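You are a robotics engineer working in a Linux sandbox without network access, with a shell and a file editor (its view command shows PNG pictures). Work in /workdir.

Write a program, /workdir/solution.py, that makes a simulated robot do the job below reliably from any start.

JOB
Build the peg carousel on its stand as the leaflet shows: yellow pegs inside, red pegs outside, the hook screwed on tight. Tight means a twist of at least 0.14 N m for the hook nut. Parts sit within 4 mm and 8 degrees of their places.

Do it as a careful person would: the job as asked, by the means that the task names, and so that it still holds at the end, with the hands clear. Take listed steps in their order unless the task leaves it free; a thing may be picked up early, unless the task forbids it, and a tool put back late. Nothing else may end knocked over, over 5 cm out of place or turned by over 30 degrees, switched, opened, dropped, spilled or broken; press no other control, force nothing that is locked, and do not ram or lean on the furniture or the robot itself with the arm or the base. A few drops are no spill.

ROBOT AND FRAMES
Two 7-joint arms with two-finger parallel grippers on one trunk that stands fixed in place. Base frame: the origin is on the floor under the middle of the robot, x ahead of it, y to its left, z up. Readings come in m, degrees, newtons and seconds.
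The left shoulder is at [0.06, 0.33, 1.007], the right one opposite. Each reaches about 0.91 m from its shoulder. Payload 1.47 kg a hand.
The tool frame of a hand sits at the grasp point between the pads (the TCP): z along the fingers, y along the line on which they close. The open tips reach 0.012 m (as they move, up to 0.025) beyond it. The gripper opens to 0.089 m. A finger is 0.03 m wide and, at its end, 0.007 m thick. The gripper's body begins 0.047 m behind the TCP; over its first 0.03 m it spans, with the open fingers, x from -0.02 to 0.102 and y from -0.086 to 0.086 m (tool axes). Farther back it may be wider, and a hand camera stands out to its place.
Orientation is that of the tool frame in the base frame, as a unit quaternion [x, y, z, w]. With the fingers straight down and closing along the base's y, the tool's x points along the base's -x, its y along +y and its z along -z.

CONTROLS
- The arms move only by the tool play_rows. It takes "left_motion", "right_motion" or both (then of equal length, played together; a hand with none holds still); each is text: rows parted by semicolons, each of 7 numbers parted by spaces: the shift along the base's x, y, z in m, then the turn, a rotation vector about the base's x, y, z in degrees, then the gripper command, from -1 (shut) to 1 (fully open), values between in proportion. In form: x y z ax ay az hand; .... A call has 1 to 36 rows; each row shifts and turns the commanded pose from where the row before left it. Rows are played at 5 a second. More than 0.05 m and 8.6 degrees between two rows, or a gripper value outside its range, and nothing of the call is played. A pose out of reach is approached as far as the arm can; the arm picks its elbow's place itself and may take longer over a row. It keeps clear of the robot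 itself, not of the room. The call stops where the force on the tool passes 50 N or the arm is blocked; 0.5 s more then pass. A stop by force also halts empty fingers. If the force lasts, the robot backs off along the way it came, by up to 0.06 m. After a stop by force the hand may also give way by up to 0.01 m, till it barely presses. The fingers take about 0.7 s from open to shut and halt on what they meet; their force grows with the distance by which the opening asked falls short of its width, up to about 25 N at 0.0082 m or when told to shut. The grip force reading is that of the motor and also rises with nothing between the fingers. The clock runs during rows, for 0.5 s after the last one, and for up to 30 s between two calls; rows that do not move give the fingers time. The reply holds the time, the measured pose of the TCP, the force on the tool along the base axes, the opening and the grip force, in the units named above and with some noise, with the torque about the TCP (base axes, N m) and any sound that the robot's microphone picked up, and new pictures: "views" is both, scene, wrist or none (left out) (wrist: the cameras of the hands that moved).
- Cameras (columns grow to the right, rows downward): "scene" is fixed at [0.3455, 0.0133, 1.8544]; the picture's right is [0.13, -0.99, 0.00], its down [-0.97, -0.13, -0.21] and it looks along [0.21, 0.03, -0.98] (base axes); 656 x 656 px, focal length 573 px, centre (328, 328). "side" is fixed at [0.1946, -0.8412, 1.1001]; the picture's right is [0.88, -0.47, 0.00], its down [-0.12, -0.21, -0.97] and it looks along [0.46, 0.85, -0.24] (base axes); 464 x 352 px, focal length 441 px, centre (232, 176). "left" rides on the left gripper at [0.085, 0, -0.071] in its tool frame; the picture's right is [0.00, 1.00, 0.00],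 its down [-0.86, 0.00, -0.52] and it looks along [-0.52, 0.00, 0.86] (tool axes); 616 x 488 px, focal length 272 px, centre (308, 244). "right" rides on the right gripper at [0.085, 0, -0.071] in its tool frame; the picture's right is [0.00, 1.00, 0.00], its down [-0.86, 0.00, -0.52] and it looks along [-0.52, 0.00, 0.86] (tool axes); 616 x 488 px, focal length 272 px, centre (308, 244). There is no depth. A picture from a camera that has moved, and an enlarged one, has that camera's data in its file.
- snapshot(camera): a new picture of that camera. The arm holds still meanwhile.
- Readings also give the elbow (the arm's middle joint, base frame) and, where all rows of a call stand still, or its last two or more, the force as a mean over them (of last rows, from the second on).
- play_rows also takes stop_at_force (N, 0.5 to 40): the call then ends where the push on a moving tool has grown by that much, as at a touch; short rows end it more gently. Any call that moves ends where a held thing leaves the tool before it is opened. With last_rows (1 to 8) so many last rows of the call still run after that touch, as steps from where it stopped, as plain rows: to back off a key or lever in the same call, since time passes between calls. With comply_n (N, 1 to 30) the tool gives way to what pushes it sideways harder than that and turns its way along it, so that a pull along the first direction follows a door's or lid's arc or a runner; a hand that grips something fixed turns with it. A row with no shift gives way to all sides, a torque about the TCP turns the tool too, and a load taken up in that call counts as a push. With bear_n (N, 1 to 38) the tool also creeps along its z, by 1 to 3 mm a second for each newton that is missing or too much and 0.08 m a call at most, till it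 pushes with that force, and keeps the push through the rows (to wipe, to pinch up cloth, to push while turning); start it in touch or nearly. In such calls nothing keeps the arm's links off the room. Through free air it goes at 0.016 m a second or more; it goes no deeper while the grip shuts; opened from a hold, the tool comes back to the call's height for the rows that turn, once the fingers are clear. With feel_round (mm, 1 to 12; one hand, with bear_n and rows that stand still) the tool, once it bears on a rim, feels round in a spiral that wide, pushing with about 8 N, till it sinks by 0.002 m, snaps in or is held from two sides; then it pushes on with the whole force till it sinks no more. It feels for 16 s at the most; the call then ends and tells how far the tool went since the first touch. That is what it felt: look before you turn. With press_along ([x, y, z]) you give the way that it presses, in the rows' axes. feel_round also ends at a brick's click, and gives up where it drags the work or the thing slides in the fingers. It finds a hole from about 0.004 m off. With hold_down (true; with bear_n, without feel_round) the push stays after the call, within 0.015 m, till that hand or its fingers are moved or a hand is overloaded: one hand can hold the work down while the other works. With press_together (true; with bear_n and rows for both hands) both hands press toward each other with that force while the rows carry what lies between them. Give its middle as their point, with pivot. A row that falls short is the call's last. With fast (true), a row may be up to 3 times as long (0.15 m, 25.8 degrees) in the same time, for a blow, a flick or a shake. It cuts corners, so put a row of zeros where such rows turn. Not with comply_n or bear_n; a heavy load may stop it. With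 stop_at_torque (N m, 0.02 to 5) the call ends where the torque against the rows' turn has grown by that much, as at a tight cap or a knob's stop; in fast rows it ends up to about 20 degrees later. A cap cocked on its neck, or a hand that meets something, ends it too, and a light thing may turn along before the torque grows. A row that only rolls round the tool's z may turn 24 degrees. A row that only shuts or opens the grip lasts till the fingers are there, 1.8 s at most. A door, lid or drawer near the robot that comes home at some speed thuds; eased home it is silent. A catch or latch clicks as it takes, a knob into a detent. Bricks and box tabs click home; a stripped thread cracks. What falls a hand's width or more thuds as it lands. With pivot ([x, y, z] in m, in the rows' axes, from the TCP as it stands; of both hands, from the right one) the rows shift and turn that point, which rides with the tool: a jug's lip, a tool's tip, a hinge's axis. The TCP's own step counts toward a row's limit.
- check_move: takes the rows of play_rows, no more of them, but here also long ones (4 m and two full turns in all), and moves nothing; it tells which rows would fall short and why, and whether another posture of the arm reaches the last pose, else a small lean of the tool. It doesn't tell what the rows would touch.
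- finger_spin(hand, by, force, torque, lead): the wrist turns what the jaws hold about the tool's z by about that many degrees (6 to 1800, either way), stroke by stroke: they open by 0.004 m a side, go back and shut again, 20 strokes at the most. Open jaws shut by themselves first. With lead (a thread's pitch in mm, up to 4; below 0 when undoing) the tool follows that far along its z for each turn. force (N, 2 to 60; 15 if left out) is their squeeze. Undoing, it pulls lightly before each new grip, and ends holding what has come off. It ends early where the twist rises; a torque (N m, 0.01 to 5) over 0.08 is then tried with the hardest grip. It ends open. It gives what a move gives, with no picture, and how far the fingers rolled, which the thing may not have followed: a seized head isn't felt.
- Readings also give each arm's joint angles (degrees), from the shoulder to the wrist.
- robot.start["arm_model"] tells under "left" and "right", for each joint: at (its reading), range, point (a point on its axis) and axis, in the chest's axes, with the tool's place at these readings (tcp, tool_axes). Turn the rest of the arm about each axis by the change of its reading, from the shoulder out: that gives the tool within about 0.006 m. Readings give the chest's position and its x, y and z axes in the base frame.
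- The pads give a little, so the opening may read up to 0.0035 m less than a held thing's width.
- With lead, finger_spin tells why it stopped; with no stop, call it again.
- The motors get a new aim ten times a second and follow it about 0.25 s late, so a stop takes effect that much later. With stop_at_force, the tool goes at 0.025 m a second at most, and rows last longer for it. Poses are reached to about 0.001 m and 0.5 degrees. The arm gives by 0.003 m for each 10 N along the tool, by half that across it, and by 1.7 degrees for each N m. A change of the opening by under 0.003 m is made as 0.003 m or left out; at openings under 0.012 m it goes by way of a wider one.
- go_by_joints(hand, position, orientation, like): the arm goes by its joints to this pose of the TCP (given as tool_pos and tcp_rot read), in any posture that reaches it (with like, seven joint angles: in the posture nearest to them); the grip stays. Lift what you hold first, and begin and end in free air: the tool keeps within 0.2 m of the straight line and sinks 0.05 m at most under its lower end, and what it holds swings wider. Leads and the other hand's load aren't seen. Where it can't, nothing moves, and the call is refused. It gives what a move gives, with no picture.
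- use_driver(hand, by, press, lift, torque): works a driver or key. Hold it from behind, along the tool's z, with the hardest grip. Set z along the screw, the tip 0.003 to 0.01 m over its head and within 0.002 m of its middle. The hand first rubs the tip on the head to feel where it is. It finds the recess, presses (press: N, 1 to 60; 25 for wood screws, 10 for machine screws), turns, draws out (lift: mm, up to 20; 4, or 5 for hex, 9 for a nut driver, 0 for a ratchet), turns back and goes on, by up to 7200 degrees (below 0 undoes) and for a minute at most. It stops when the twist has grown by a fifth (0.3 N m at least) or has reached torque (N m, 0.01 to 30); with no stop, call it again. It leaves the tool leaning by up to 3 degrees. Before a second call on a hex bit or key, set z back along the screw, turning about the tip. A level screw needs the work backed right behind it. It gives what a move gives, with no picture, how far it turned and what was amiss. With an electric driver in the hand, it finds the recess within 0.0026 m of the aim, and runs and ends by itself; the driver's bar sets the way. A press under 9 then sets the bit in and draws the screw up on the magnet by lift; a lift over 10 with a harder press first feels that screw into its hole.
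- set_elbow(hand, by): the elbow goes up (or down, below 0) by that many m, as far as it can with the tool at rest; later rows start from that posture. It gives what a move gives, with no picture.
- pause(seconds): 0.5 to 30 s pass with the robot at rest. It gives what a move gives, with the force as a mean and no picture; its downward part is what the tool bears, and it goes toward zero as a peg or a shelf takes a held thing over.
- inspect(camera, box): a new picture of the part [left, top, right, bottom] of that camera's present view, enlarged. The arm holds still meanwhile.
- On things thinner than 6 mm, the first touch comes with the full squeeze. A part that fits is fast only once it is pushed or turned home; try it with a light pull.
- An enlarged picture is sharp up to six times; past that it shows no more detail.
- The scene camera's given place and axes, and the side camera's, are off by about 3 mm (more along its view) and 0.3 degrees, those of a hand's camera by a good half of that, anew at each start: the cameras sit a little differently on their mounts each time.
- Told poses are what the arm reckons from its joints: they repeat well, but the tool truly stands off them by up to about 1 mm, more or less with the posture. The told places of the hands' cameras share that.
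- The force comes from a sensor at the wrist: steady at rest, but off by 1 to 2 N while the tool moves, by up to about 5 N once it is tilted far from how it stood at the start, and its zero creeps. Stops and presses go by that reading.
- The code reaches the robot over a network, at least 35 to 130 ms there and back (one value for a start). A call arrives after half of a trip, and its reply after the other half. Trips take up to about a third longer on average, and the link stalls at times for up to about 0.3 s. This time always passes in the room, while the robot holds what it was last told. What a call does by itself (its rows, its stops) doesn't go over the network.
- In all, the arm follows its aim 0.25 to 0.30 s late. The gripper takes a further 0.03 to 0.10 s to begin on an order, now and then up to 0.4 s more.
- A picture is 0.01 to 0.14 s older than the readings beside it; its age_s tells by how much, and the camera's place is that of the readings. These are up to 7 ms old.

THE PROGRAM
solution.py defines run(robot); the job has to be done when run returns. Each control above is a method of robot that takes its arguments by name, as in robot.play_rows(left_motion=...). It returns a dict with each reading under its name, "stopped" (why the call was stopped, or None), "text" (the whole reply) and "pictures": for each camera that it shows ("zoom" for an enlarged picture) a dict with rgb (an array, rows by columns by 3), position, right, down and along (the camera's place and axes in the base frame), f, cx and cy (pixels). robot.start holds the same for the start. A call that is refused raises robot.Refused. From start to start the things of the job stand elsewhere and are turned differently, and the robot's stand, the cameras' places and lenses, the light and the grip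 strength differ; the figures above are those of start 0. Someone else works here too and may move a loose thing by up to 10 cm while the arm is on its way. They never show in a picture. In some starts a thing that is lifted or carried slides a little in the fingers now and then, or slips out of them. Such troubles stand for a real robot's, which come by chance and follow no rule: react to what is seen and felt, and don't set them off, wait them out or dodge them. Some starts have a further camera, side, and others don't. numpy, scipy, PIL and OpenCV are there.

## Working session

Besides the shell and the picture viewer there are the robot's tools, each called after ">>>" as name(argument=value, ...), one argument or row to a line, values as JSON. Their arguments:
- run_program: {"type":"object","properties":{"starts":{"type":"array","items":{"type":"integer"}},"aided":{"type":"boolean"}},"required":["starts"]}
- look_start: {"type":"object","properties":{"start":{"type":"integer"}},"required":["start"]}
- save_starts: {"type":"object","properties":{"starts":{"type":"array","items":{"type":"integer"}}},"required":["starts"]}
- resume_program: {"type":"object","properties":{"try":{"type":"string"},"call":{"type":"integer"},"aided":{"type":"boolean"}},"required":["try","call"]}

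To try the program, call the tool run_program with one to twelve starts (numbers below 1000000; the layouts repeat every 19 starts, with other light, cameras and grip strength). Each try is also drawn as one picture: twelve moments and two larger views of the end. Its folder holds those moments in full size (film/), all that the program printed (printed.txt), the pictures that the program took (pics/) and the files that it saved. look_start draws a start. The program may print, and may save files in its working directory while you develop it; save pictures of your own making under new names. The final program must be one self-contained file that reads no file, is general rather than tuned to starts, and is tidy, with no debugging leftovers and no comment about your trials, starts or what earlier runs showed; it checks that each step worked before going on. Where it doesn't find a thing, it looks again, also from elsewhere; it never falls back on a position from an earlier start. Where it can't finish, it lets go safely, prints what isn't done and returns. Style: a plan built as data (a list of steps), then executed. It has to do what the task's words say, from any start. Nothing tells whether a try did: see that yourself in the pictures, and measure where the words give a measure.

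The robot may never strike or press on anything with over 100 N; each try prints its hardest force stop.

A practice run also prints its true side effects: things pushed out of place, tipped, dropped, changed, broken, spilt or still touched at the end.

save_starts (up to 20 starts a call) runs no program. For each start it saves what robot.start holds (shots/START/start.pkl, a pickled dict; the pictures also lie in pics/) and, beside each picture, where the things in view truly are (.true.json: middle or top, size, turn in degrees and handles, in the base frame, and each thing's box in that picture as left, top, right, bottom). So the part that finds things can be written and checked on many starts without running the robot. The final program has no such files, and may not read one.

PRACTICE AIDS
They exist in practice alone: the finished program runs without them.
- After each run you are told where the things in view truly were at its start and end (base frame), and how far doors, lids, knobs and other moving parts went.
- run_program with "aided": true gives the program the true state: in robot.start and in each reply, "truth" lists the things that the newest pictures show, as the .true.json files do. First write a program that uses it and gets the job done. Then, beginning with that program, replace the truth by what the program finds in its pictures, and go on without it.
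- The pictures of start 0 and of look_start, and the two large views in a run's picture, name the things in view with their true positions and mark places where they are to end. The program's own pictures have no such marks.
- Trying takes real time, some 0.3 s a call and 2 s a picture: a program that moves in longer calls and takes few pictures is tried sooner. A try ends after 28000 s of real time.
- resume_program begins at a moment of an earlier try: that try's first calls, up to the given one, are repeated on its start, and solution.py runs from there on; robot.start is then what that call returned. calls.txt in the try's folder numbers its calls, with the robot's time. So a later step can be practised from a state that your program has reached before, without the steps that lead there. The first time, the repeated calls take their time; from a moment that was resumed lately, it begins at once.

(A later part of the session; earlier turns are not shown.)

```bash
cd /workdir && cat src/80_job.py
```

```text
# ---------------------------------------------------------------- handling the parts

PITCH, TWIST, RING_PLAY, STROKE_END = 1.5 * MM, 0.25, 62, 110
HOME = 2.5 * MM
CHANCE = np.random.default_rng(0)


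class Job(Site):
    """Picks, passes and sets in the parts."""

    def whims(self, kind):
        """Chance costs for a station's grips that grow with the setbacks in a row, so that a new try differs."""
        return 0.5 * max(0, self.setbacks - 1) * (CHANCE.random() + CHANCE.random(len(kind.grips)))

    def pick_stations(self, parts, clutter=None):
        stations = []
        for part in parts:
            around = clutter or self.clutter(part)
            if all(around.spacing(part.kind.shape, raised(part.pose, d), MM) > -1.5 * MM for d in (0.012, 0.025, 0.045)):
                stations += [Station(hand, part, part.pose, around, self.whims(part.kind)) for hand in self.hands]
        return stations

    def seat_stations(self, seat):
        clutter = self.clutter()
        return [Station(hand, seat, raised(seat.pose @ twin, seat.kind.slack), clutter, self.whims(seat.kind))
                for hand in self.hands for twin in seat.kind.twins]

    def bare_spots(self, part):
        """Some places on the mat, clear of the carousel, where the part could lie; each with its cost."""
        future = [(seat.kind.shape, seat.pose) for seat in self.seats if not seat.part]
        taken = np.vstack([carry(T, shape.cloud)[:, :2] for shape, T in self.others(part) + future if shape is not MAT])
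        spots = self.bench.grid(range(-120, 101, 20), range(-400, 401, 20))
        spots = spots[np.linalg.norm(spots[:, :2] - self.bench.hub[:2, 3], axis=1) > 0.175 + part.kind.shape.radius / 2]
        extent = np.linalg.norm((part.corners - part.middle)[:, :2], axis=1).max()
        free = np.minimum(cKDTree(taken).query(spots[:, :2])[0] - extent, 0.035)
        cost = 60 * (0.035 - free) + 2 * np.linalg.norm(spots - part.middle, axis=1) + 3 * ramp(spots[:, 0], 0.6, 0.9)
        cost += ramp(np.linalg.norm((spots - part.middle)[:, :2], axis=1), 0.05, 0.03)
        return [(spots[k], cost[k]) for k in np.argsort(cost)[:12:3]]

    def parking_stations(self, part, hands, attitude, grip=None):
        """Stations on bare stretches of the mat, for the part in this attitude or turned from it about the vertical."""
        clutter, stations = self.clutter(part), []
        for (spot, cost), hand, yaw in itertools.product(self.bare_spots(part), hands, range(0, 360, 45)):
            R = turn(yaw) @ attitude
            at = pose(R, spot - R @ part.kind.shape.middle)
            lowest = carry(at, part.kind.shape.corners)[:, 2].min() - MM
            drop = max(0, lowest + 2 * MM - carry(at @ inverse(grip.pose), hand.shape.corners)[:, 2].min()) if grip else 0
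            at = raised(at, spot[2] - lowest + drop)
            if clutter.spacing(part.kind.shape, at, 4 * MM) >= 4 * MM:
                stations.append(Station(hand, part, at, clutter, cost + 100 * drop, grip and [grip]))
        return stations

    def plan(self, seats):
        """The best transfer of a loose part into one of these seats; hard seats get the first choice."""
        picks = self.pick_stations([part for part in self.loose if part.kind is seats[0].kind])
        places = [self.seat_stations(seat) for seat in seats]
        direct = [transfer for stations in places if picks and (transfer := direct_transfer(picks, stations))]
        best = max((t for t in direct if t.cost < 7), key=lambda t: t.cost, default=None)
        if best or not picks:
            return best
        spots = self.bench.grid([-90], (-110, 0, 110), (170, 220))
        passed = passed_transfer(picks, sum(places, []), self.airspace_ground(self.clutter()), spots)
        return min(direct + [passed] * bool(passed), key=lambda t: t.cost, default=None)

    def airspace_ground(self, clutter):
        return Clutter(clutter.bodies, lambda points: self.bench.ground(points) + LOOSE_LAYER)

    def close_in(self, hand, part, grip, back, prior):
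        """From the hover: measures the part, goes down on it and shuts the fingers."""
        before = part.pose
        if not self.refit(part, hand.camera.look(part.corners, 0.006), (4, 3, 2, 1, 0, 0, 0), prior=prior, doubt=0.1 * MM):
            raise Setback(f"the {part.kind.name} is not where it was")
        if part.score < 0.5 or np.linalg.norm(part.middle - carry(before, part.kind.shape.middle)) > 0.008:
            raise Setback(f"the {part.kind.name} does not lie as it did")
        hover, tool = hand.tool, part.pose @ inverse(grip.pose)
        try:
            if not hand.move(shifted(tool, back * 0.05), shifted(tool, back * 0.016), step=0.012):
                hand.play([shifted(tool, back * d) for d in (0.011, 0.006, 0.002, 0)], stop_at_force=7)
            if np.linalg.norm(hand.tool[:3, 3] - tool[:3, 3]) > 3 * MM:
                raise Setback(f"the fingers were stopped short of the {part.kind.name}")
            hand.seize(part, grip)
        except Setback:
            hand.move(shifted(tool, back * 0.05), hover, step=0.012)
            raise

    def pick(self, hold):
        hand, part = hold.hand, hold.station.target
        self.retire(hand.other)
        self.go(hand, shifted(part.pose @ inverse(hold.grip.pose), hold.back * HOVER), hold.opening * MM)
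        try:
            self.close_in(hand, part, hold.grip, hold.back, stiffness((2 * MM, 2 * MM, 0.8 * MM), (1, 1, 3)))
        except Setback:
            self.lose(part)
            raise
        self.loose.remove(part)
        hand.withdraw(UP)
        return hand

    def measure_load(self, hand, views):
        """Finds how the part now sits between the pads; returns how far its corners have moved."""
        part, before = hand.load, hand.load.corners
        slope = np.linalg.inv(twist_map(hand.tool @ pose(None, UP * 0.018), part.pose[:3, 3]))
        found = []
        for shift, degrees, reaches in ((3 * MM, 5, (3, 2, 1, 0, 0, 0)), (10 * MM, 25, (10, 8, 6, 5, 4, 3, 2, 1, 0, 0, 0))):
            prior = slope.T @ stiffness((shift, 0.4 * MM, shift), (0.8, degrees, 0.8)) @ slope
            found.append(fit(part.kind.shape, part.kind.colour, part.pose, views, self.others(), reaches, prior, doubt=0.1 * MM))
            if found[-1].score > 0.75:
                break
        best = max(found, key=lambda f: f.score)
        part.score = best.score
        if best.score < 0.45:
            raise Setback(f"the {part.kind.name} cannot be made out in the fingers")
        part.pose, hand.grip = best.pose, inverse(hand.tool) @ best.pose
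        return np.linalg.norm(part.corners - before, axis=1).max()

    def hand_over(self, giver, step):
        taker, part = step.taker, giver.load
        self.go(giver, step.pose @ inverse(giver.grip))
        if self.measure_load(giver, giver.camera.look(part.corners)) > 4 * MM:
            giver.move(step.pose @ inverse(giver.grip))
        tool = part.pose @ inverse(step.grip.pose)
        self.go(taker, tool @ pose(None, -UP * HOVER), (step.grip.width + PASS_PLAY) * MM)
        self.close_in(taker, part, step.grip, -tool[:3, 2], stiffness(1.2 * MM, 1))
        giver.release(round(giver.reading("opening") / MM) + PASS_PLAY)
        giver.move(giver.tool @ pose(None, -UP * HOVER), step=0.012)
        self.retire(giver)
        return taker

    def let_go(self, hand, hold):
        hand.release(hold.opening)
        hand.withdraw(hold.back)

    def sight_host(self, hand, host, views):
        """The host's pose as the hand's camera has it; where the load hides it, the hand steps aside to look."""
        start = hand.tool
        for aside in ((0, 0), (-0.04, 0), (0, 0.04), (0, -0.04), (-0.03, 0.03), (-0.03, -0.03)):
            if any(aside):
                look = raised(shifted(start, start[:3, :2] @ aside * (1, 1, 0)), 0.005)
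                if hand.room(self.clutter(), look).min() < 0.005 or not hand.reaches([look])[0]:
                    continue
                hand.move(raised(start, 0.005), look)
                views = hand.camera.look(host.outline, 0.005)
            if seen := self.sight(host, views, [hand.load.body]):
                return seen.pose
        raise Setback(f"the {host.kind.name} is not where it was")

    def line_up(self, hand, seat, twin, height):
        """Holds the part so high over its seat, as the hand's camera has both; returns the seat's pose."""
        part, host = hand.load, seat.host.part
        for _ in range(3):
            views = hand.camera.look(np.vstack([part.corners, host.outline]), 0.005)
            moved = self.measure_load(hand, views)
            goal = self.sight_host(hand, host, views) @ seat.offset @ twin
            if self.clutter().spacing(hand.shape, raised(goal, seat.kind.slack) @ inverse(hand.grip), MM) < -MM:
                raise Setback(f"the {part.kind.name} has turned too far in the fingers")
            hand.move(raised(goal, height) @ inverse(hand.grip))
            if moved < 5 * MM:
                return goal
        raise Setback(f"the {part.kind.name} does not stay put in the fingers")

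    def lower(self, hand, goal, down_to, step, force=3.5):
        """Lowers the held part toward a pose until it touches; returns the height that is left."""
        height = (hand.load.pose - goal)[2, 3]
        steps = np.linspace(height, down_to, 2 + int(abs(height - down_to) / step))[1:]
        hand.play([raised(goal, z) @ inverse(hand.grip) for z in steps], stop_at_force=force)
        return (hand.load.pose - goal)[2, 3]

    def insert(self, hand, seat, goal):
        """Lowers the part into its seat and tells whether it entered; if not, takes it up again.

        A part that has entered is never pulled back, for the light carousel would come along with it.
        """
        start, kind = hand.tool, seat.kind
        left = self.lower(hand, goal, -0.5 * MM if kind is ARMS else kind.slack + 2 * MM, 2 * MM)
        if left > 0.75 * kind.entry:
            hand.move(start)
            return False
        if kind is ARMS and left > HOME:
            left = self.lower(hand, goal, -0.5 * MM, 2 * MM, force=8)
        hand.load.pose = raised(goal, left)
        return True

    def fingertip_pose(self, hand, seat):
        """The best tool pose that has the shut fingertips on the crown of a part that is home, if there is one."""
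        crown, clutter, shut = carry(seat.pose, seat.kind.crown), self.clutter(seat.part), gripper_shape(0)
        pitches, tools = np.repeat((0, 15, -15, 30, -30, 45), 24), []
        for yaw, pitch in zip(itertools.cycle(range(0, 360, 15)), pitches):
            R = facing(yaw + heading(seat.pose[:, 0]), pitch)
            tools.append(pose(R, crown - R @ (-13 * np.sign(pitch), 0, finger_tip(0)) * MM))
        joints, awkward = hand.chain.solve(np.array(tools), 6)
        cost = awkward + (pitches / 30) ** 2 + abs(joints[:, 6] - hand.reading("joint angles")[6]) / 200
        for k in np.argsort(cost)[:np.isfinite(cost).sum()]:
            ends = [raised(tools[k], z) for z in (-0.005, 0.035)]
            if hand.reaches(ends).all() and all(clutter.spacing(shut, T, 4 * MM) > 3 * MM for T in ends):
                return tools[k]
        return None

    def press(self, hand, seat):
        """Presses a part home with the shut fingertips: past the even drag of its fit, until the force rises."""
        tool = self.fingertip_pose(hand, seat)
        if tool is None:
            return
        self.go(hand, raised(tool, 0.035), 0.0)
        zero, drag = hand.reading("contact_force")[2], None
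        for z in (4, -2, -4.5, -7, -9.5, -12):
            height = (hand.tool - tool)[2, 3]
            steps = np.linspace(height, z * MM, 2 + int((height - z * MM) / (3 * MM)))[1:]
            stopped = hand.play([raised(tool, step) for step in steps], stop_at_force=9)
            force = hand.reading("contact_force")[2] - zero
            drag = force if drag is None else drag
            log("   press", z, ((hand.tool - tool)[:3, 3] * 1e3).round(1), round(force, 1))
            if stopped or force > min(drag + 1.2, 8) or force < 0.7 and z < -4:
                break
        seat.part.pose = raised(seat.part.pose, (seat.pose - seat.part.pose)[2, 3])
        hand.withdraw(UP, 0.05)

    def settle(self, hand, seat):
        """Looks at a part in its seat and presses it until it is home."""
        for presser in (hand, hand, hand.other, None):
            if self.check(hand, seat) < HOME:
                seat.home = True
                return
            if presser:
                self.retire(presser.other)
                self.press(hand := presser, seat)
        raise Setback(f"a {seat.kind.name} does not go home")

    def start_thread(self, hand, seat, goal):
        """Turns the hook onto the stud and tries it with a light pull; tells whether it holds."""
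        hook, start = hand.load, hand.tool
        touch = raised(goal, self.lower(hand, goal, 5 * MM, 1.2 * MM))
        angles = np.arange(0, ROLL - hand.reading("joint angles")[6], 7.5)
        path = [touch @ pose(turn(-angle)) @ inverse(hand.grip) for angle in angles]
        hand.play(path[:np.append(hand.reaches(path, 0), False).argmin()], bear_n=3, stop_at_torque=0.15)
        if self.comes_along(hand):
            return True
        hand.move(raised(hand.tool, (start - hand.tool)[2, 3]))
        self.go(hand, start)
        return False

    def comes_along(self, hand):
        """Whether the carousel rises with the hook when that is lifted a little; if so, it is set back."""
        around = self.spokes
        low, before = hand.tool, self.sight_arms(hand.camera.look(around), [hand.load.body])
        for arm, found in before.items():
            arm.pose = found.pose
        for _ in range(4):
            if (hand.tool - low)[2, 3] < 3 * MM:
                hand.play([raised(hand.tool, d * MM) for d in (1, 2, 3)])
        lift, after = (hand.tool - low)[2, 3], self.sight_arms(hand.camera.look(around), [hand.load.body], 5 * MM)
        rises = [(after[arm].pose - arm.pose)[2, 3] for arm in before if arm in after]
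        log("   rises", np.round(rises, 4), lift)
        if rises and np.median(rises) < lift / 2:
            return False
        self.lower(hand, low @ hand.grip, -MM, 1.2 * MM)
        return True

    def tighten(self):
        """Screws the hook down by its ring, half a turn at a time, until it takes the full twist."""
        seat = self.groups["the stud"][0]
        if seat.home:
            return
        hook, nominal = seat.part, next(grip for grip in HOOKS.grips if seating_cost(HOOKS, grip) == 0)
        above = pose(facing(0), hook.pose[:3, 3] + UP * inverse(nominal.pose)[2, 3])
        hand = min(self.hands, key=lambda hand: hand.chain.solve(above[None], 0)[1][0])
        base = hand.chain.solve(above[None], 0)[0][0, 6]

        def at(roll):
            return pose(facing(base - roll), hook.pose[:3, 3] + UP * inverse(nominal.pose)[2, 3])

        def ring_roll(least):
            return (base - heading(hook.pose[:, 0]) - least) % 180 + least

        self.retire(hand.other)
        self.go(hand, hand.drawn_in(raised(at(ring_roll(-ROLL)), 0.03)), RING_PLAY * MM)
        self.check(hand, seat)
        hook.pose = pose(turn(heading(hook.pose[:, 0])), hook.pose[:3, 3])
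        roll = ring_roll(hand.reading("joint angles")[6] - 90)
        hand.move(hand.drawn_in(raised(at(roll), 0.02)), at(roll), step=0.012, stop_at_force=8)
        for _ in range(20):
            zero = hand.reading("torque")[2]
            hand.play([], 0.0)
            if not 5 * MM < hand.reading("opening") < 11 * MM:
                hand.release(RING_PLAY)
                hand.withdraw(UP)
                raise Setback("the fingers have missed the hook's ring")
            tight = self.stroke(hand, at, roll, zero)
            turned = (base - heading(hand.tool[:, 0]) - roll + 20) % 360 - 20
            log("   stroke", round(roll), round(turned), hand.reading("contact_force"), hand.reading("torque"))
            hook.pose = raised(hook.pose, -PITCH * turned / 360) @ pose(turn(-turned))
            hand.release(RING_PLAY)
            if tight:
                break
            roll += turned - 180
            hand.play([at(angle) for angle in np.linspace(roll + 180, roll, 10)] + [at(roll)])
        hand.withdraw(UP)
        views = hand.camera.look(self.spokes)
        for arm, found in self.sight_arms(views).items():
            arm.pose = found.pose
        if self.check(hand, seat) > 4 * MM or not tight:
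            raise Setback("the hook does not come down tight")
        seat.home = True

    def stroke(self, hand, at, roll, zero):
        """Turns the gripped hook from this roll of the wrist as far as it goes; tells whether it came tight."""
        first, last = roll, STROKE_END

        def threaded(angle):
            return raised(at(angle), -PITCH * (angle - first) / 360)

        while roll < last - 10:
            angles = np.linspace(roll, last, 2 + int((last - roll) / 7.6))[1:]
            if not hand.play([threaded(angle) for angle in angles], stop_at_torque=0.1):
                return False
            roll += (heading(at(roll)[:, 0]) - heading(hand.tool[:, 0]) + 20) % 360 - 20
            for _ in range(10):
                roll += 1
                hand.play([hand.tool @ pose(turn(1))])
                log("   twist", hand.reading("torque")[2] - zero)
                if hand.reading("torque")[2] - zero > TWIST:
                    return True
        return False

    def set_in(self, hand, hold):
        seat, part = hold.station.target, hand.load
        twin = inverse(seat.pose) @ raised(hold.station.pose, -seat.kind.slack)
        height = seat.kind.entry + 0.007
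        self.go(hand, raised(seat.pose @ twin, height + 0.002) @ inverse(hand.grip))
        for _ in range(3):
            goal = self.line_up(hand, seat, twin, height)
            if (self.start_thread if seat.kind is HOOKS else self.insert)(hand, seat, goal):
                break
        else:
            raise Setback(f"the {part.kind.name} does not go into its place")
        seat.part = part
        self.let_go(hand, hold)
        if seat.kind is not HOOKS:
            self.settle(hand, seat)

    def check(self, hand, seat):
        """Makes sure that a part is in its seat, as the hand's camera has both; returns how far it stands proud."""
        part, host, fits = seat.part, seat.host.part, []
        views = hand.camera.look(np.vstack([part.corners, host.outline]), 0.008)
        seen = self.sight(host, views, []) if host.kind is ARMS else None
        place = (seen.pose if seen else host.pose) @ seat.offset
        for height in sorted((0, 7 * MM, 14 * MM), key=lambda height: abs(height - seat.misfit(part.pose)[1])):
            fits.append(fit(part.kind.shape, part.kind.colour, pose(part.pose[:3, :3], place[:3, 3] + UP * height), views,
                            self.others(part), (4, 3, 2, 1, 0, 0, 0), stiffness((0.5 * MM, 0.5 * MM, 4 * MM), 2), doubt=0.1 * MM))
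            if fits[-1].score > 0.75:
                break
        best = max(fits, key=lambda f: f.score)
        beside, proud, askew = seat.misfit(best.pose, place)
        log("   check", part.kind.name, [round(f.score, 2) for f in fits], best.expected, "beside %.1f proud %.1f askew %.1f" % (beside * 1e3, proud * 1e3, askew))
        shot("check")
        if best.score < 0.4 or beside > 5 * MM or askew > 12:
            seat.part, seat.home = None, False
            self.lose(part)
            raise Setback(f"the {part.kind.name} is not in its place")
        part.pose = best.pose if host.kind is HUBS else seat.pose @ inverse(place) @ best.pose
        return proud

    def set_down(self, hand, hold):
        part = hand.load
        self.go(hand, raised(hold.station.pose, 0.04) @ inverse(hand.grip))
        with suppress(Setback):
            self.measure_load(hand, hand.camera.look(part.corners))
        hand.move(raised(hold.station.pose, 0.03) @ inverse(hand.grip))
        self.lower(hand, hold.station.pose, -1.5 * MM, 3 * MM)
        self.let_go(hand, hold)
        self.loose.append(part)
        if not self.refit(part, hand.camera.look(part.corners), (4, 3, 2, 1, 0, 0, 0), prior=stiffness(2 * MM, 3)):
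            self.lose(part)

    def put_away(self, hand):
        """Sets the held part down on the mat: upright if it nearly is, else with the fingers pointing down."""
        part = hand.load
        grip = Grip(hand.grip, round(hand.reading("opening") / MM), 0, (), ())
        attitudes = [turn(heading(part.pose[:, 0]))] * bool(lean(part.pose[:3, 2]) < 40)
        for attitude in attitudes + [facing(0, pitch) @ hand.grip[:3, :3] for pitch in (0, 25)]:
            for hold in best_holds(self.parking_stations(part, [hand], attitude, grip), 1):
                return self.set_down(hand, hold)
        raise Setback(f"there is no room to set the {part.kind.name} down")

    def park(self, part):
        """Moves a loose part out of the way; tells whether there was a way to."""
        picks = self.pick_stations([part])
        transfer = picks and direct_transfer(picks, self.parking_stations(part, self.hands, part.pose[:3, :3]))
        if transfer:
            self.set_down(self.pick(transfer.pick), transfer.place)
        return bool(transfer)

    def shadowed(self, part):
        """Whether the finished carousel would keep the hands from the part."""
        if np.linalg.norm((part.middle - self.bench.hub[:3, 3])[:2]) > 0.25:
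            return False
        finished = self.bench.clutter([(seat.kind.shape, seat.pose) for seat in self.seats])
        with_it, without = (best_holds(self.pick_stations([part], clutter), 1) for clutter in (finished, self.bench.clutter()))
        return bool(without) and (not with_it or with_it[0].cost > without[0].cost + 1.0)

    def make_room(self):
        waiting = [part for part in self.loose if self.shadowed(part)]
        for part in waiting * 2:
            if self.shadowed(part):
                self.park(part)

    def balancing(self, group):
        """The group's free seats whose filling leaves the carousel lopsided by one part at the most."""
        ways = {seat: units((seat.pose - self.bench.hub)[:2, 3]) for seat in self.groups[group]}
        weight = sum(way for seat, way in ways.items() if seat.part)
        tilts = {seat: np.linalg.norm(weight + way) for seat, way in ways.items() if not seat.part}
        return [seat for seat, tilt in tilts.items() if tilt < max(1.2, min(tilts.values()) + 0.1)]

    def free(self, kind):
        """Moves a part of the kind, or else a neighbour of one, to where there is more room."""
        own = [part for part in self.loose if part.kind is kind]
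        near = [part for part in self.loose if part not in own and own
                and cKDTree(part.outline).query(np.vstack([other.outline for other in own]))[0].min() < 0.05]
        if not any(map(self.park, sorted(own + near, key=lambda part: CHANCE.random() + 0.7 * (part in near)))):
            raise Setback(f"no {kind.name} is within reach")

    def fill(self, group):
        """Brings a part into each seat of the group."""
        for seat in self.groups[group]:
            if seat.part and not seat.home and seat.kind is not HOOKS:
                hand = min(self.hands, key=lambda hand: self.fingertip_pose(hand, seat) is None)
                self.retire(hand.other)
                self.press(hand, seat)
                self.settle(hand, seat)
        moved = 0
        while seats := [seat for seat in self.groups[group] if not seat.part]:
            transfer = self.plan(self.balancing(group)) or self.plan(seats)
            if transfer:
                hand = self.pick(transfer.pick)
                for step in transfer.passes:
                    hand = self.hand_over(hand, step)
                self.set_in(hand, transfer.place)
                self.setbacks = 0
            elif (moved := moved + 1) > 4:
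                raise Setback(f"no {seats[0].kind.name} can be brought to {group}")
            else:
                self.free(seats[0].kind)

    def look_over(self):
        """With the hands clear, makes sure from above that every part is in its place."""
        for hand in self.hands:
            self.retire(hand)
        views = self.rig.scene.look(self.spokes)
        seen = self.sight_arms(views)
        for seat in self.seats:
            host = seat.host.part
            T = seen[host].pose @ inverse(host.pose) @ seat.part.pose if host in seen else seat.part.pose
            found = fit(seat.kind.shape, seat.kind.colour, T, views, self.others(seat.part), (3, 2, 1, 0, 0), stiffness(MM, 1))
            log("   final", seat.kind.name, round(found.score, 2), found.expected, tw(T, found.pose))
            if found.expected > 15 and found.score < 0.4:
                seat.home = False
        for seat in [seat for seat in self.seats if not seat.home]:
            hand = self.rig.hands["left" if seat.pose[1, 3] > 0 else "right"]
            self.watch(hand, seat.part.middle, 130, 55, 0.2)
            seat.home = self.check(hand, seat) < 3.5 * MM
        for hand in self.hands:
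            self.retire(hand)
        if not all(seat.home for seat in self.seats):
            raise Setback("a part has come loose")

    def empty_hands(self):
        """Sets down whatever is held and takes the hands away."""
        for hand in sorted(self.hands, key=lambda hand: hand.load is not None):
            if hand.load:
                self.put_away(hand)
            self.retire(hand)
```

```bash
cd /workdir && cat src/50_robot.py src/60_bench.py src/62_kinds.py
```

```text
# ---------------------------------------------------------------- the robot

FULL_OPENING = 0.089
HOVER = 0.075
ROLL = 135
HAND_CAMERA = pose(np.column_stack([(0, 1, 0), unit([-0.8563, 0, -0.5165]), unit([-0.5165, 0, 0.8563])]), (0.085, 0, -0.071))


def facing(yaw, pitch=0.0):
    """A tool orientation: its camera on the side of this heading, its fingers tipped that way by the pitch."""
    return turn(yaw, -pitch, 180)


class Camera:
    def __init__(self, rig, name, doubt, spread):
        self.rig, self.name, self.mount = rig, name, Mount(np.eye(4), doubt, spread)
        self.first = rig.robot.start["pictures"][name]

    def whole(self):
        """The camera's present field of view, without a new picture."""
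        view = View(dict(self.first, rgb=np.zeros((8, 8, 3))), self.mount, self.rig.blockers(self.name))
        view.size = 2 * view.centre
        if self.name in HANDS:
            view.told = self.rig.hands[self.name].tool @ HAND_CAMERA
        return view

    def take(self, middle, zoom):
        size = np.array([self.first["cx"], self.first["cy"]]) * 2
        extent = size / np.clip(zoom, 1, 6)
        corner = np.clip(middle - extent / 2, 0, size - extent)
        reply = self.rig.call("inspect", camera=self.name, box=[int(round(v)) for v in (*corner, *(corner + extent))])
        return View(reply["pictures"]["zoom"], self.mount, self.rig.blockers(self.name))

    def look(self, points, margin=0.012, tiles=1):
        """New enlarged pictures that together cover the points: up to so many tiles each way."""
        view = self.whole()
        pixels, depth = view.project(points)
        inside = view.shows(points)
        if not inside.any():
            return []
        pad = margin * view.f / depth[inside].min()
        low, high = np.maximum(pixels[inside].min(0) - pad, 0), np.minimum(pixels[inside].max(0) + pad, view.size)
        zoom = tiles / ((high - low) / view.size).max()
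        extent = view.size / min(zoom, 6)
        counts = np.ceil((high - low) / extent - 1e-6).astype(int)
        middles = [low + (high - low) * (np.array(cell) + 0.5) / counts for cell in np.ndindex(*counts)]
        return [self.take(middle, zoom) for middle in middles if (abs(pixels[inside] - middle) < extent / 2).all(1).any()]


class Hand:
    """One arm with its gripper and camera; load is the part that it holds, at pose grip in the tool frame."""

    def __init__(self, rig, name):
        start = rig.robot.start
        self.rig, self.name = rig, name
        self.chain = Chain(start["arm_model"][name], pose(np.array(start["chest axes"]).T, start["chest position"]))
        self.camera = Camera(rig, name, 0.7 * MM, stiffness(2 * MM, 0.2))
        self.asked = FULL_OPENING
        self.load, self.grip = None, None

    @property
    def other(self):
        return self.rig.hands[OTHER[self.name]]

    def reading(self, name):
        return np.array(self.rig.readings[f"{self.name}_{name}"])

    @property
    def tool(self):
        return pose(Rotation.from_quat(self.reading("tcp_rot")).as_matrix(), self.reading("tool_pos"))

    @property
    def shape(self):
        return gripper_shape(int(round(self.reading("opening") / MM)))

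    @property
    def bodies(self):
        return [(self.shape, self.tool), *self.chain.bodies(self.reading("joint angles"))]

    def room(self, clutter, T, most=0.02):
        """The headroom and the spacing that the gripper and its load would have at tool pose T."""
        bodies = [(self.shape, T)] + ([(self.load.kind.shape, T @ self.grip)] if self.load else [])
        return np.min([(min(most, clutter.headroom(*body)), clutter.spacing(*body, most)) for body in bodies], axis=0)

    def play(self, poses, opening=None, **options):
        """One row to each pose; returns why the arm stopped early, if it did."""
        self.asked = self.asked if opening is None else np.clip(opening, 0, FULL_OPENING)
        steps = [twist_between(A, B) for A, B in zip([self.tool, *poses], poses)] or [np.zeros(6)]
        rows = [" ".join(f"{v:.5f}" for v in (*s[:3], *np.degrees(s[3:]), 2 * self.asked / FULL_OPENING - 1)) for s in steps]
        for first in range(0, len(rows), 36):
            stopped = self.rig.call("play_rows", **{f"{self.name}_motion": ";".join(rows[first:first + 36])}, **options)["stopped"]
            if self.load:
                self.load.pose = self.tool @ self.grip
                if not self.holds:
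                    lost, self.load = self.load, None
                    raise Setback(f"the {lost.kind.name} slipped out of the fingers")
            if stopped:
                return stopped
        return None

    def move(self, *goals, step=0.02, **options):
        """Goes along straight lines through the goals."""
        path = [self.tool]
        for goal in goals:
            path += sweep(path[-1], goal, step=step)
        return self.play(eased(path), **options)

    @property
    def holds(self):
        """Whether the fingers, told to shut, stand on something."""
        return self.asked == 0 and self.reading("opening") > 2.5 * MM

    def seize(self, part, grip):
        """Shuts the fingers on a part, which they centre and square up."""
        self.play([], 0.0)
        found, width = self.reading("opening") / MM, grip.width
        if not max(width - 4.5, 2.5) < found < width + 2:
            self.play([], (max(width, found) + 8) * MM)
            raise Setback(f"the {part.kind.name} measured {found:.0f} mm in the fingers instead of {width}")
        off = twist_between(np.eye(4), inverse(self.tool) @ part.pose @ inverse(grip.pose))
        self.load, self.grip = part, nudged(np.eye(4), off * (1, 0, 1, 0, 1, 0)) @ grip.pose

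    def release(self, opening):
        self.load = None
        self.play([], opening * MM)

    def reaches(self, poses, margin=3):
        return np.isfinite(self.chain.solve(np.array(poses), margin)[1])

    def inward(self, T):
        return units((self.chain.shoulder - T[:3, 3]) * (1, 1, 0))

    def drawn_in(self, T):
        """The pose, brought as much nearer to the shoulder as is needed to reach it."""
        poses = [shifted(T, self.inward(T) * d) for d in np.arange(0, 0.1, 0.005)]
        return poses[self.reaches(poses, 4).argmax()]

    def withdraw(self, back, far=HOVER):
        """Moves along back; the later part may slant inward to stay within reach."""
        self.move(*(self.drawn_in(shifted(self.tool, back * far * k / 3)) for k in (1, 2, 3)), step=0.012)

    def can_follow(self, path):
        joints, awkward = self.chain.solve(np.array(path), margin=3)
        rolls = np.r_[self.reading("joint angles")[6], joints[:, 6]]
        return np.isfinite(awkward[2:]).all() and abs(np.diff(rolls)).max() < 90

    def route(self, goal, clutter, margin=0.015):
        """The lowest way to the goal, up, across and down, that the arm can follow with room to spare."""
        start = self.tool
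        ends = [(T[:3, 3], self.room(clutter, T, margin)) for T in (start, goal)]

        def clear(T):
            wanted = [np.minimum(room, 0.7 * room) - MM + 0.1 * np.linalg.norm(T[:3, 3] - end) for end, room in ends]
            return (self.room(clutter, T, margin) >= np.minimum(margin, np.minimum(*wanted))).all()

        def aloft(T, height, back):
            return shifted(T, UP * max(0, height - T[2, 3]) + back * self.inward(T))

        lowest = min(start[2, 3], goal[2, 3])
        for back, rise in itertools.product((0, 0.04, 0.1, -0.06), np.arange(0, 0.25, 0.03)):
            up, down = aloft(start, lowest + rise, back), aloft(goal, lowest + rise, back)
            for turns in (0, 1, -1):
                legs = ((start, up, 0), (up, down, turns), (down, goal, 0))
                path = [start] + [T for A, B, n in legs if A is up or not np.allclose(A, B) for T in sweep(A, B, n)]
                if self.can_follow(path):
                    if all(map(clear, path[1:])):
                        return path
                    break
        return None

    def travel(self, goal, clutter, opening=None):
        path = self.route(goal, clutter)
        if path is None:
            raise Setback(f"the {self.name} arm has no free way")
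        stopped = self.play(eased(path) + [goal], opening)
        if stopped:
            raise Setback(f"the {self.name} arm was stopped on its way: {stopped}")

    def swing(self, goal):
        """Goes by the joints into the posture that suits the goal best; tells whether it could."""
        joints = self.chain.solve(goal[None], margin=3)[0][0]
        try:
            self.rig.call("go_by_joints", hand=self.name, position=goal[:3, 3].tolist(), like=joints.tolist(),
                          orientation=Rotation.from_matrix(goal[:3, :3]).as_quat().tolist())
        except self.rig.robot.Refused:
            return False
        return True

    @property
    def rest(self):
        return pose(facing(0), self.chain.shoulder * (1, 1.55, 1) + (0.27, 0, 0))

    def vantage(self, target, way, distance, clutter):
        """A tool pose from which the camera sees the target, as nearly as may be from the given way."""
        tools = []
        for yaw, pitch in itertools.product(range(0, 360, 15), range(-30, 51, 10)):
            camera = pose(facing(yaw, pitch)) @ HAND_CAMERA
            sight = camera[:3, :3] @ unit([0, -0.1, 1])
            tools.append((pose(facing(yaw, pitch), target - distance * sight - camera[:3, 3]), -sight @ way))
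        tools, match = map(np.array, zip(*tools))
        joints, awkward = self.chain.solve(tools)
        cost = 4 * np.arccos(match.clip(-1, 1)) + awkward + abs(joints[:, 6] - self.reading("joint angles")[6]) / 400
        for k in np.argsort(cost)[:np.isfinite(cost).sum()]:
            if self.room(clutter, tools[k]).min() >= 0.015:
                return tools[k]
        return None


class Rig:
    """The robot with its latest readings."""

    def __init__(self, robot):
        self.robot, self.readings = robot, dict(robot.start)
        self.hands = {name: Hand(self, name) for name in HANDS}
        self.scene = Camera(self, "scene", 1.5 * MM, stiffness((3 * MM, 3 * MM, 6 * MM), 0.3))

    def call(self, control, **arguments):
        reply = getattr(self.robot, control)(**arguments)
        self.readings.update(reply)
        return reply

    def blockers(self, camera):
        """The robot's bodies that may hide things from the named camera."""
        bodies = []
        for name, hand in self.hands.items():
            if name == camera:
                bodies.append((gripper_shape(int(round(hand.reading("opening") / MM)), False), hand.tool))
            else:
                bodies += hand.bodies
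        return bodies


# ---------------------------------------------------------------- the work place

def way(azimuth, elevation):
    return turn(azimuth, -elevation)[:, 0]


def side_of(name):
    return 1 if name == "left" else -1


class Bench:
    """What stands fixed: the hub on its stand, and the mat with the racks on it and the leaflet behind it."""

    def __init__(self, hub, mat):
        self.hub, self.mat = hub, mat
        self.bodies = [(HUB, hub), (RACKS, mat), (MAT, mat), (LEAFLET, mat)]

    def grid(self, xs, ys, zs=(0,)):
        """Points given in mm from the middle of the mat's top."""
        return carry(self.mat, box(xs, ys, zs) * MM)

    def ground(self, points):
        on_mat = (abs(within(self.mat, points)[:, :2]) < MAT_HALF + MM).all(1)
        return self.mat[2, 3] - MAT_THICK * ~on_mat

    def by_leaflet(self, points):
        """Which points are at the leaflet or behind it."""
        x, y, z = np.moveaxis(within(self.mat, points), -1, 0)
        return (x > 0.172 + 0.45 * z) & (abs(y) < 0.215)

    def over_table(self, points):
        x, y, _ = np.moveaxis(within(self.mat, points), -1, 0)
        return (x > TABLE[0, 0]) & (x < TABLE[-1, 0]) & (abs(y) < TABLE[-1, 1])

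    def clutter(self, bodies=(), lift=0.0):
        """The bench with further bodies on it; with a lift, also the layer in which loose parts may stand."""
        return Clutter(self.bodies + list(bodies), lambda points: self.ground(points) + lift)


# ---------------------------------------------------------------- the parts and how to grip them

@dataclass(eq=False)
class Grip:
    """A part's pose in the tool frame; grips of one family differ only in the pads' offset from the bite."""
    pose: np.ndarray
    width: int
    cost: float
    family: tuple
    offset: tuple


@lru_cache(None)
def grips_on(shape, bites):
    """All grips on bites given as (centre, closing axis, width, cost), with the cost of a small contact added."""
    pad = box(np.arange(-14.25, 15, 1.5), [0], np.arange(-0.75, -38, -1.5)) * MM
    grips = []
    for (centre, axis, width, cost), flip, pitch in itertools.product(bites, (1, -1), range(0, 360, 15)):
        y = flip * np.array(axis, float)
        z = spin(y * np.radians(pitch)) @ (-UP if abs(y[2]) < 0.5 else np.array([1.0, 0, 0]))
        R, tip = np.column_stack([np.cross(y, z), y, z]), finger_tip(width)
        for side, reach in itertools.product((0, -7, 7, -12, 12), (1.5, 4.5, 9, 18)):
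            tool = pose(R, (centre - R @ (side, 0, tip - reach)) * MM)
            faces = [carry(tool, pad + np.array([0, sign * (width / 2 - 0.7), tip]) * MM) for sign in (1, -1)]
            patch = pad[np.maximum(*map(shape.distance, faces)) < 0][:, ::2] / MM
            if len(patch) > 9 and gripper_shape(width + 2).distance(within(tool, shape.cloud)).min() > 0.3 * MM:
                narrow, long = np.sqrt(np.linalg.eigvalsh(np.cov(patch.T)).clip(0))
                poor = 2 * ramp(narrow, 3, 1) + 1.5 * ramp(long, 5, 2) + ramp(len(patch), 70, 12) + abs(side) / 60
                grips.append(Grip(inverse(tool), width, cost + poor, (centre, axis, flip, pitch), (side, reach)))
    return grips


@dataclass(eq=False)
class Kind:
    """Entry is how far a part goes into its seat, slack how far above it the fingers may let go, crown where to press."""
    name: str
    shape: Shape
    colour: str
    count: int = 1
    bites: tuple = ()
    entry: float = 0.0
    slack: float = 0.0
    twins: tuple = (np.eye(4),)
    crown: tuple = (0, 0, 0.012)

    @property
    def grips(self):
        return grips_on(self.shape, self.bites)


@dataclass(eq=False)
class Part:
    kind: Kind
    pose: np.ndarray
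    score: float = 1.0

    @property
    def body(self):
        return self.kind.shape, self.pose

    @property
    def middle(self):
        return carry(self.pose, self.kind.shape.middle)

    @property
    def corners(self):
        return carry(self.pose, self.kind.shape.corners)

    @property
    def outline(self):
        return carry(self.pose, self.kind.shape.edges[0])


@dataclass(eq=False)
class Seat:
    """The place of a part on its host, which is the seat of another part."""
    kind: Kind
    host: object
    offset: np.ndarray
    part: Part = None
    home: bool = False

    @property
    def pose(self):
        return (self.host.part.pose if self.host.part else self.host.pose) @ self.offset

    def misfit(self, T, place=None):
        """How far a part at pose T is beside this seat's axis, how high above the seat, and by how many degrees askew."""
        place = self.pose if place is None else place
        x, y, z = within(place, T[:3, 3])
        askew = lean(T[:3, 2]) if self.kind is HOOKS else min(degrees_between(place @ twin, T) for twin in self.kind.twins)
        return np.hypot(x, y), z, askew


X, Y, Z = (1, 0, 0), (0, 1, 0), (0, 0, 1)
ARM_BITES = (((12, 0, 6), Y, 12, 0.0), ((25, 0, 6), Y, 12, 0.1), ((54, 0, 6), Y, 19, 0.4), ((100, 0, 6), Y, 19, 0.8),
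             ((25, 0, 6), Z, 12, 0.3), ((54, 0, 6), Z, 12, 0.3), ((77, 0, 6), Z, 12, 0.3), ((100, 0, 6), Z, 12, 0.6),
             ((0, 0, -9), X, 12, 1.0), ((0, 2, -12), X, 12, 1.0), ((0, -2, -12), X, 12, 1.0))
PEG_BITES = (((0, 0, 5.5), Y, 16, 0.0), ((0, 0, 5.5), X, 20, 0.2), ((0, 0, -20), Y, 9, 0.3), ((0, 0, -36), Y, 9, 0.3),
             ((0, 0, -42), X, 10, 0.3), ((0, 0, -19.5), Z, 61, 0.5))
HOOK_BITES = (((0, 0, 57), Y, 8, 0.0),
              *(((0, 0, 6), tuple(turn(a)[:, 0]), 54, 0.6) for a in range(0, 180, 30)),
              *((tuple(turn(a) @ (21, 0, 6)), Z, 12, 0.0) for a in range(0, 360, 45)))
HALF_TURNS = (np.eye(4), pose(turn(180)))
HUBS = Kind("hub", HUB, "light")
ARMS = Kind("arm", ARM, "blue", 6, ARM_BITES, 0.020, 0.003)
HOOKS = Kind("hook", HOOK, "white", 1, HOOK_BITES, 0.011, 0.003, tuple(pose(turn(a)) for a in range(0, 360, 45)))
YELLOW_PEGS = Kind("yellow peg", PEG, "yellow", 6, PEG_BITES, 0.050, 0.018, HALF_TURNS, (0, 0, 0.011))
RED_PEGS = Kind("red peg", PEG, "red", 6, PEG_BITES, 0.050, 0.018, HALF_TURNS, (0, 0, 0.011))
KINDS = (ARMS, YELLOW_PEGS, RED_PEGS, HOOKS)
```

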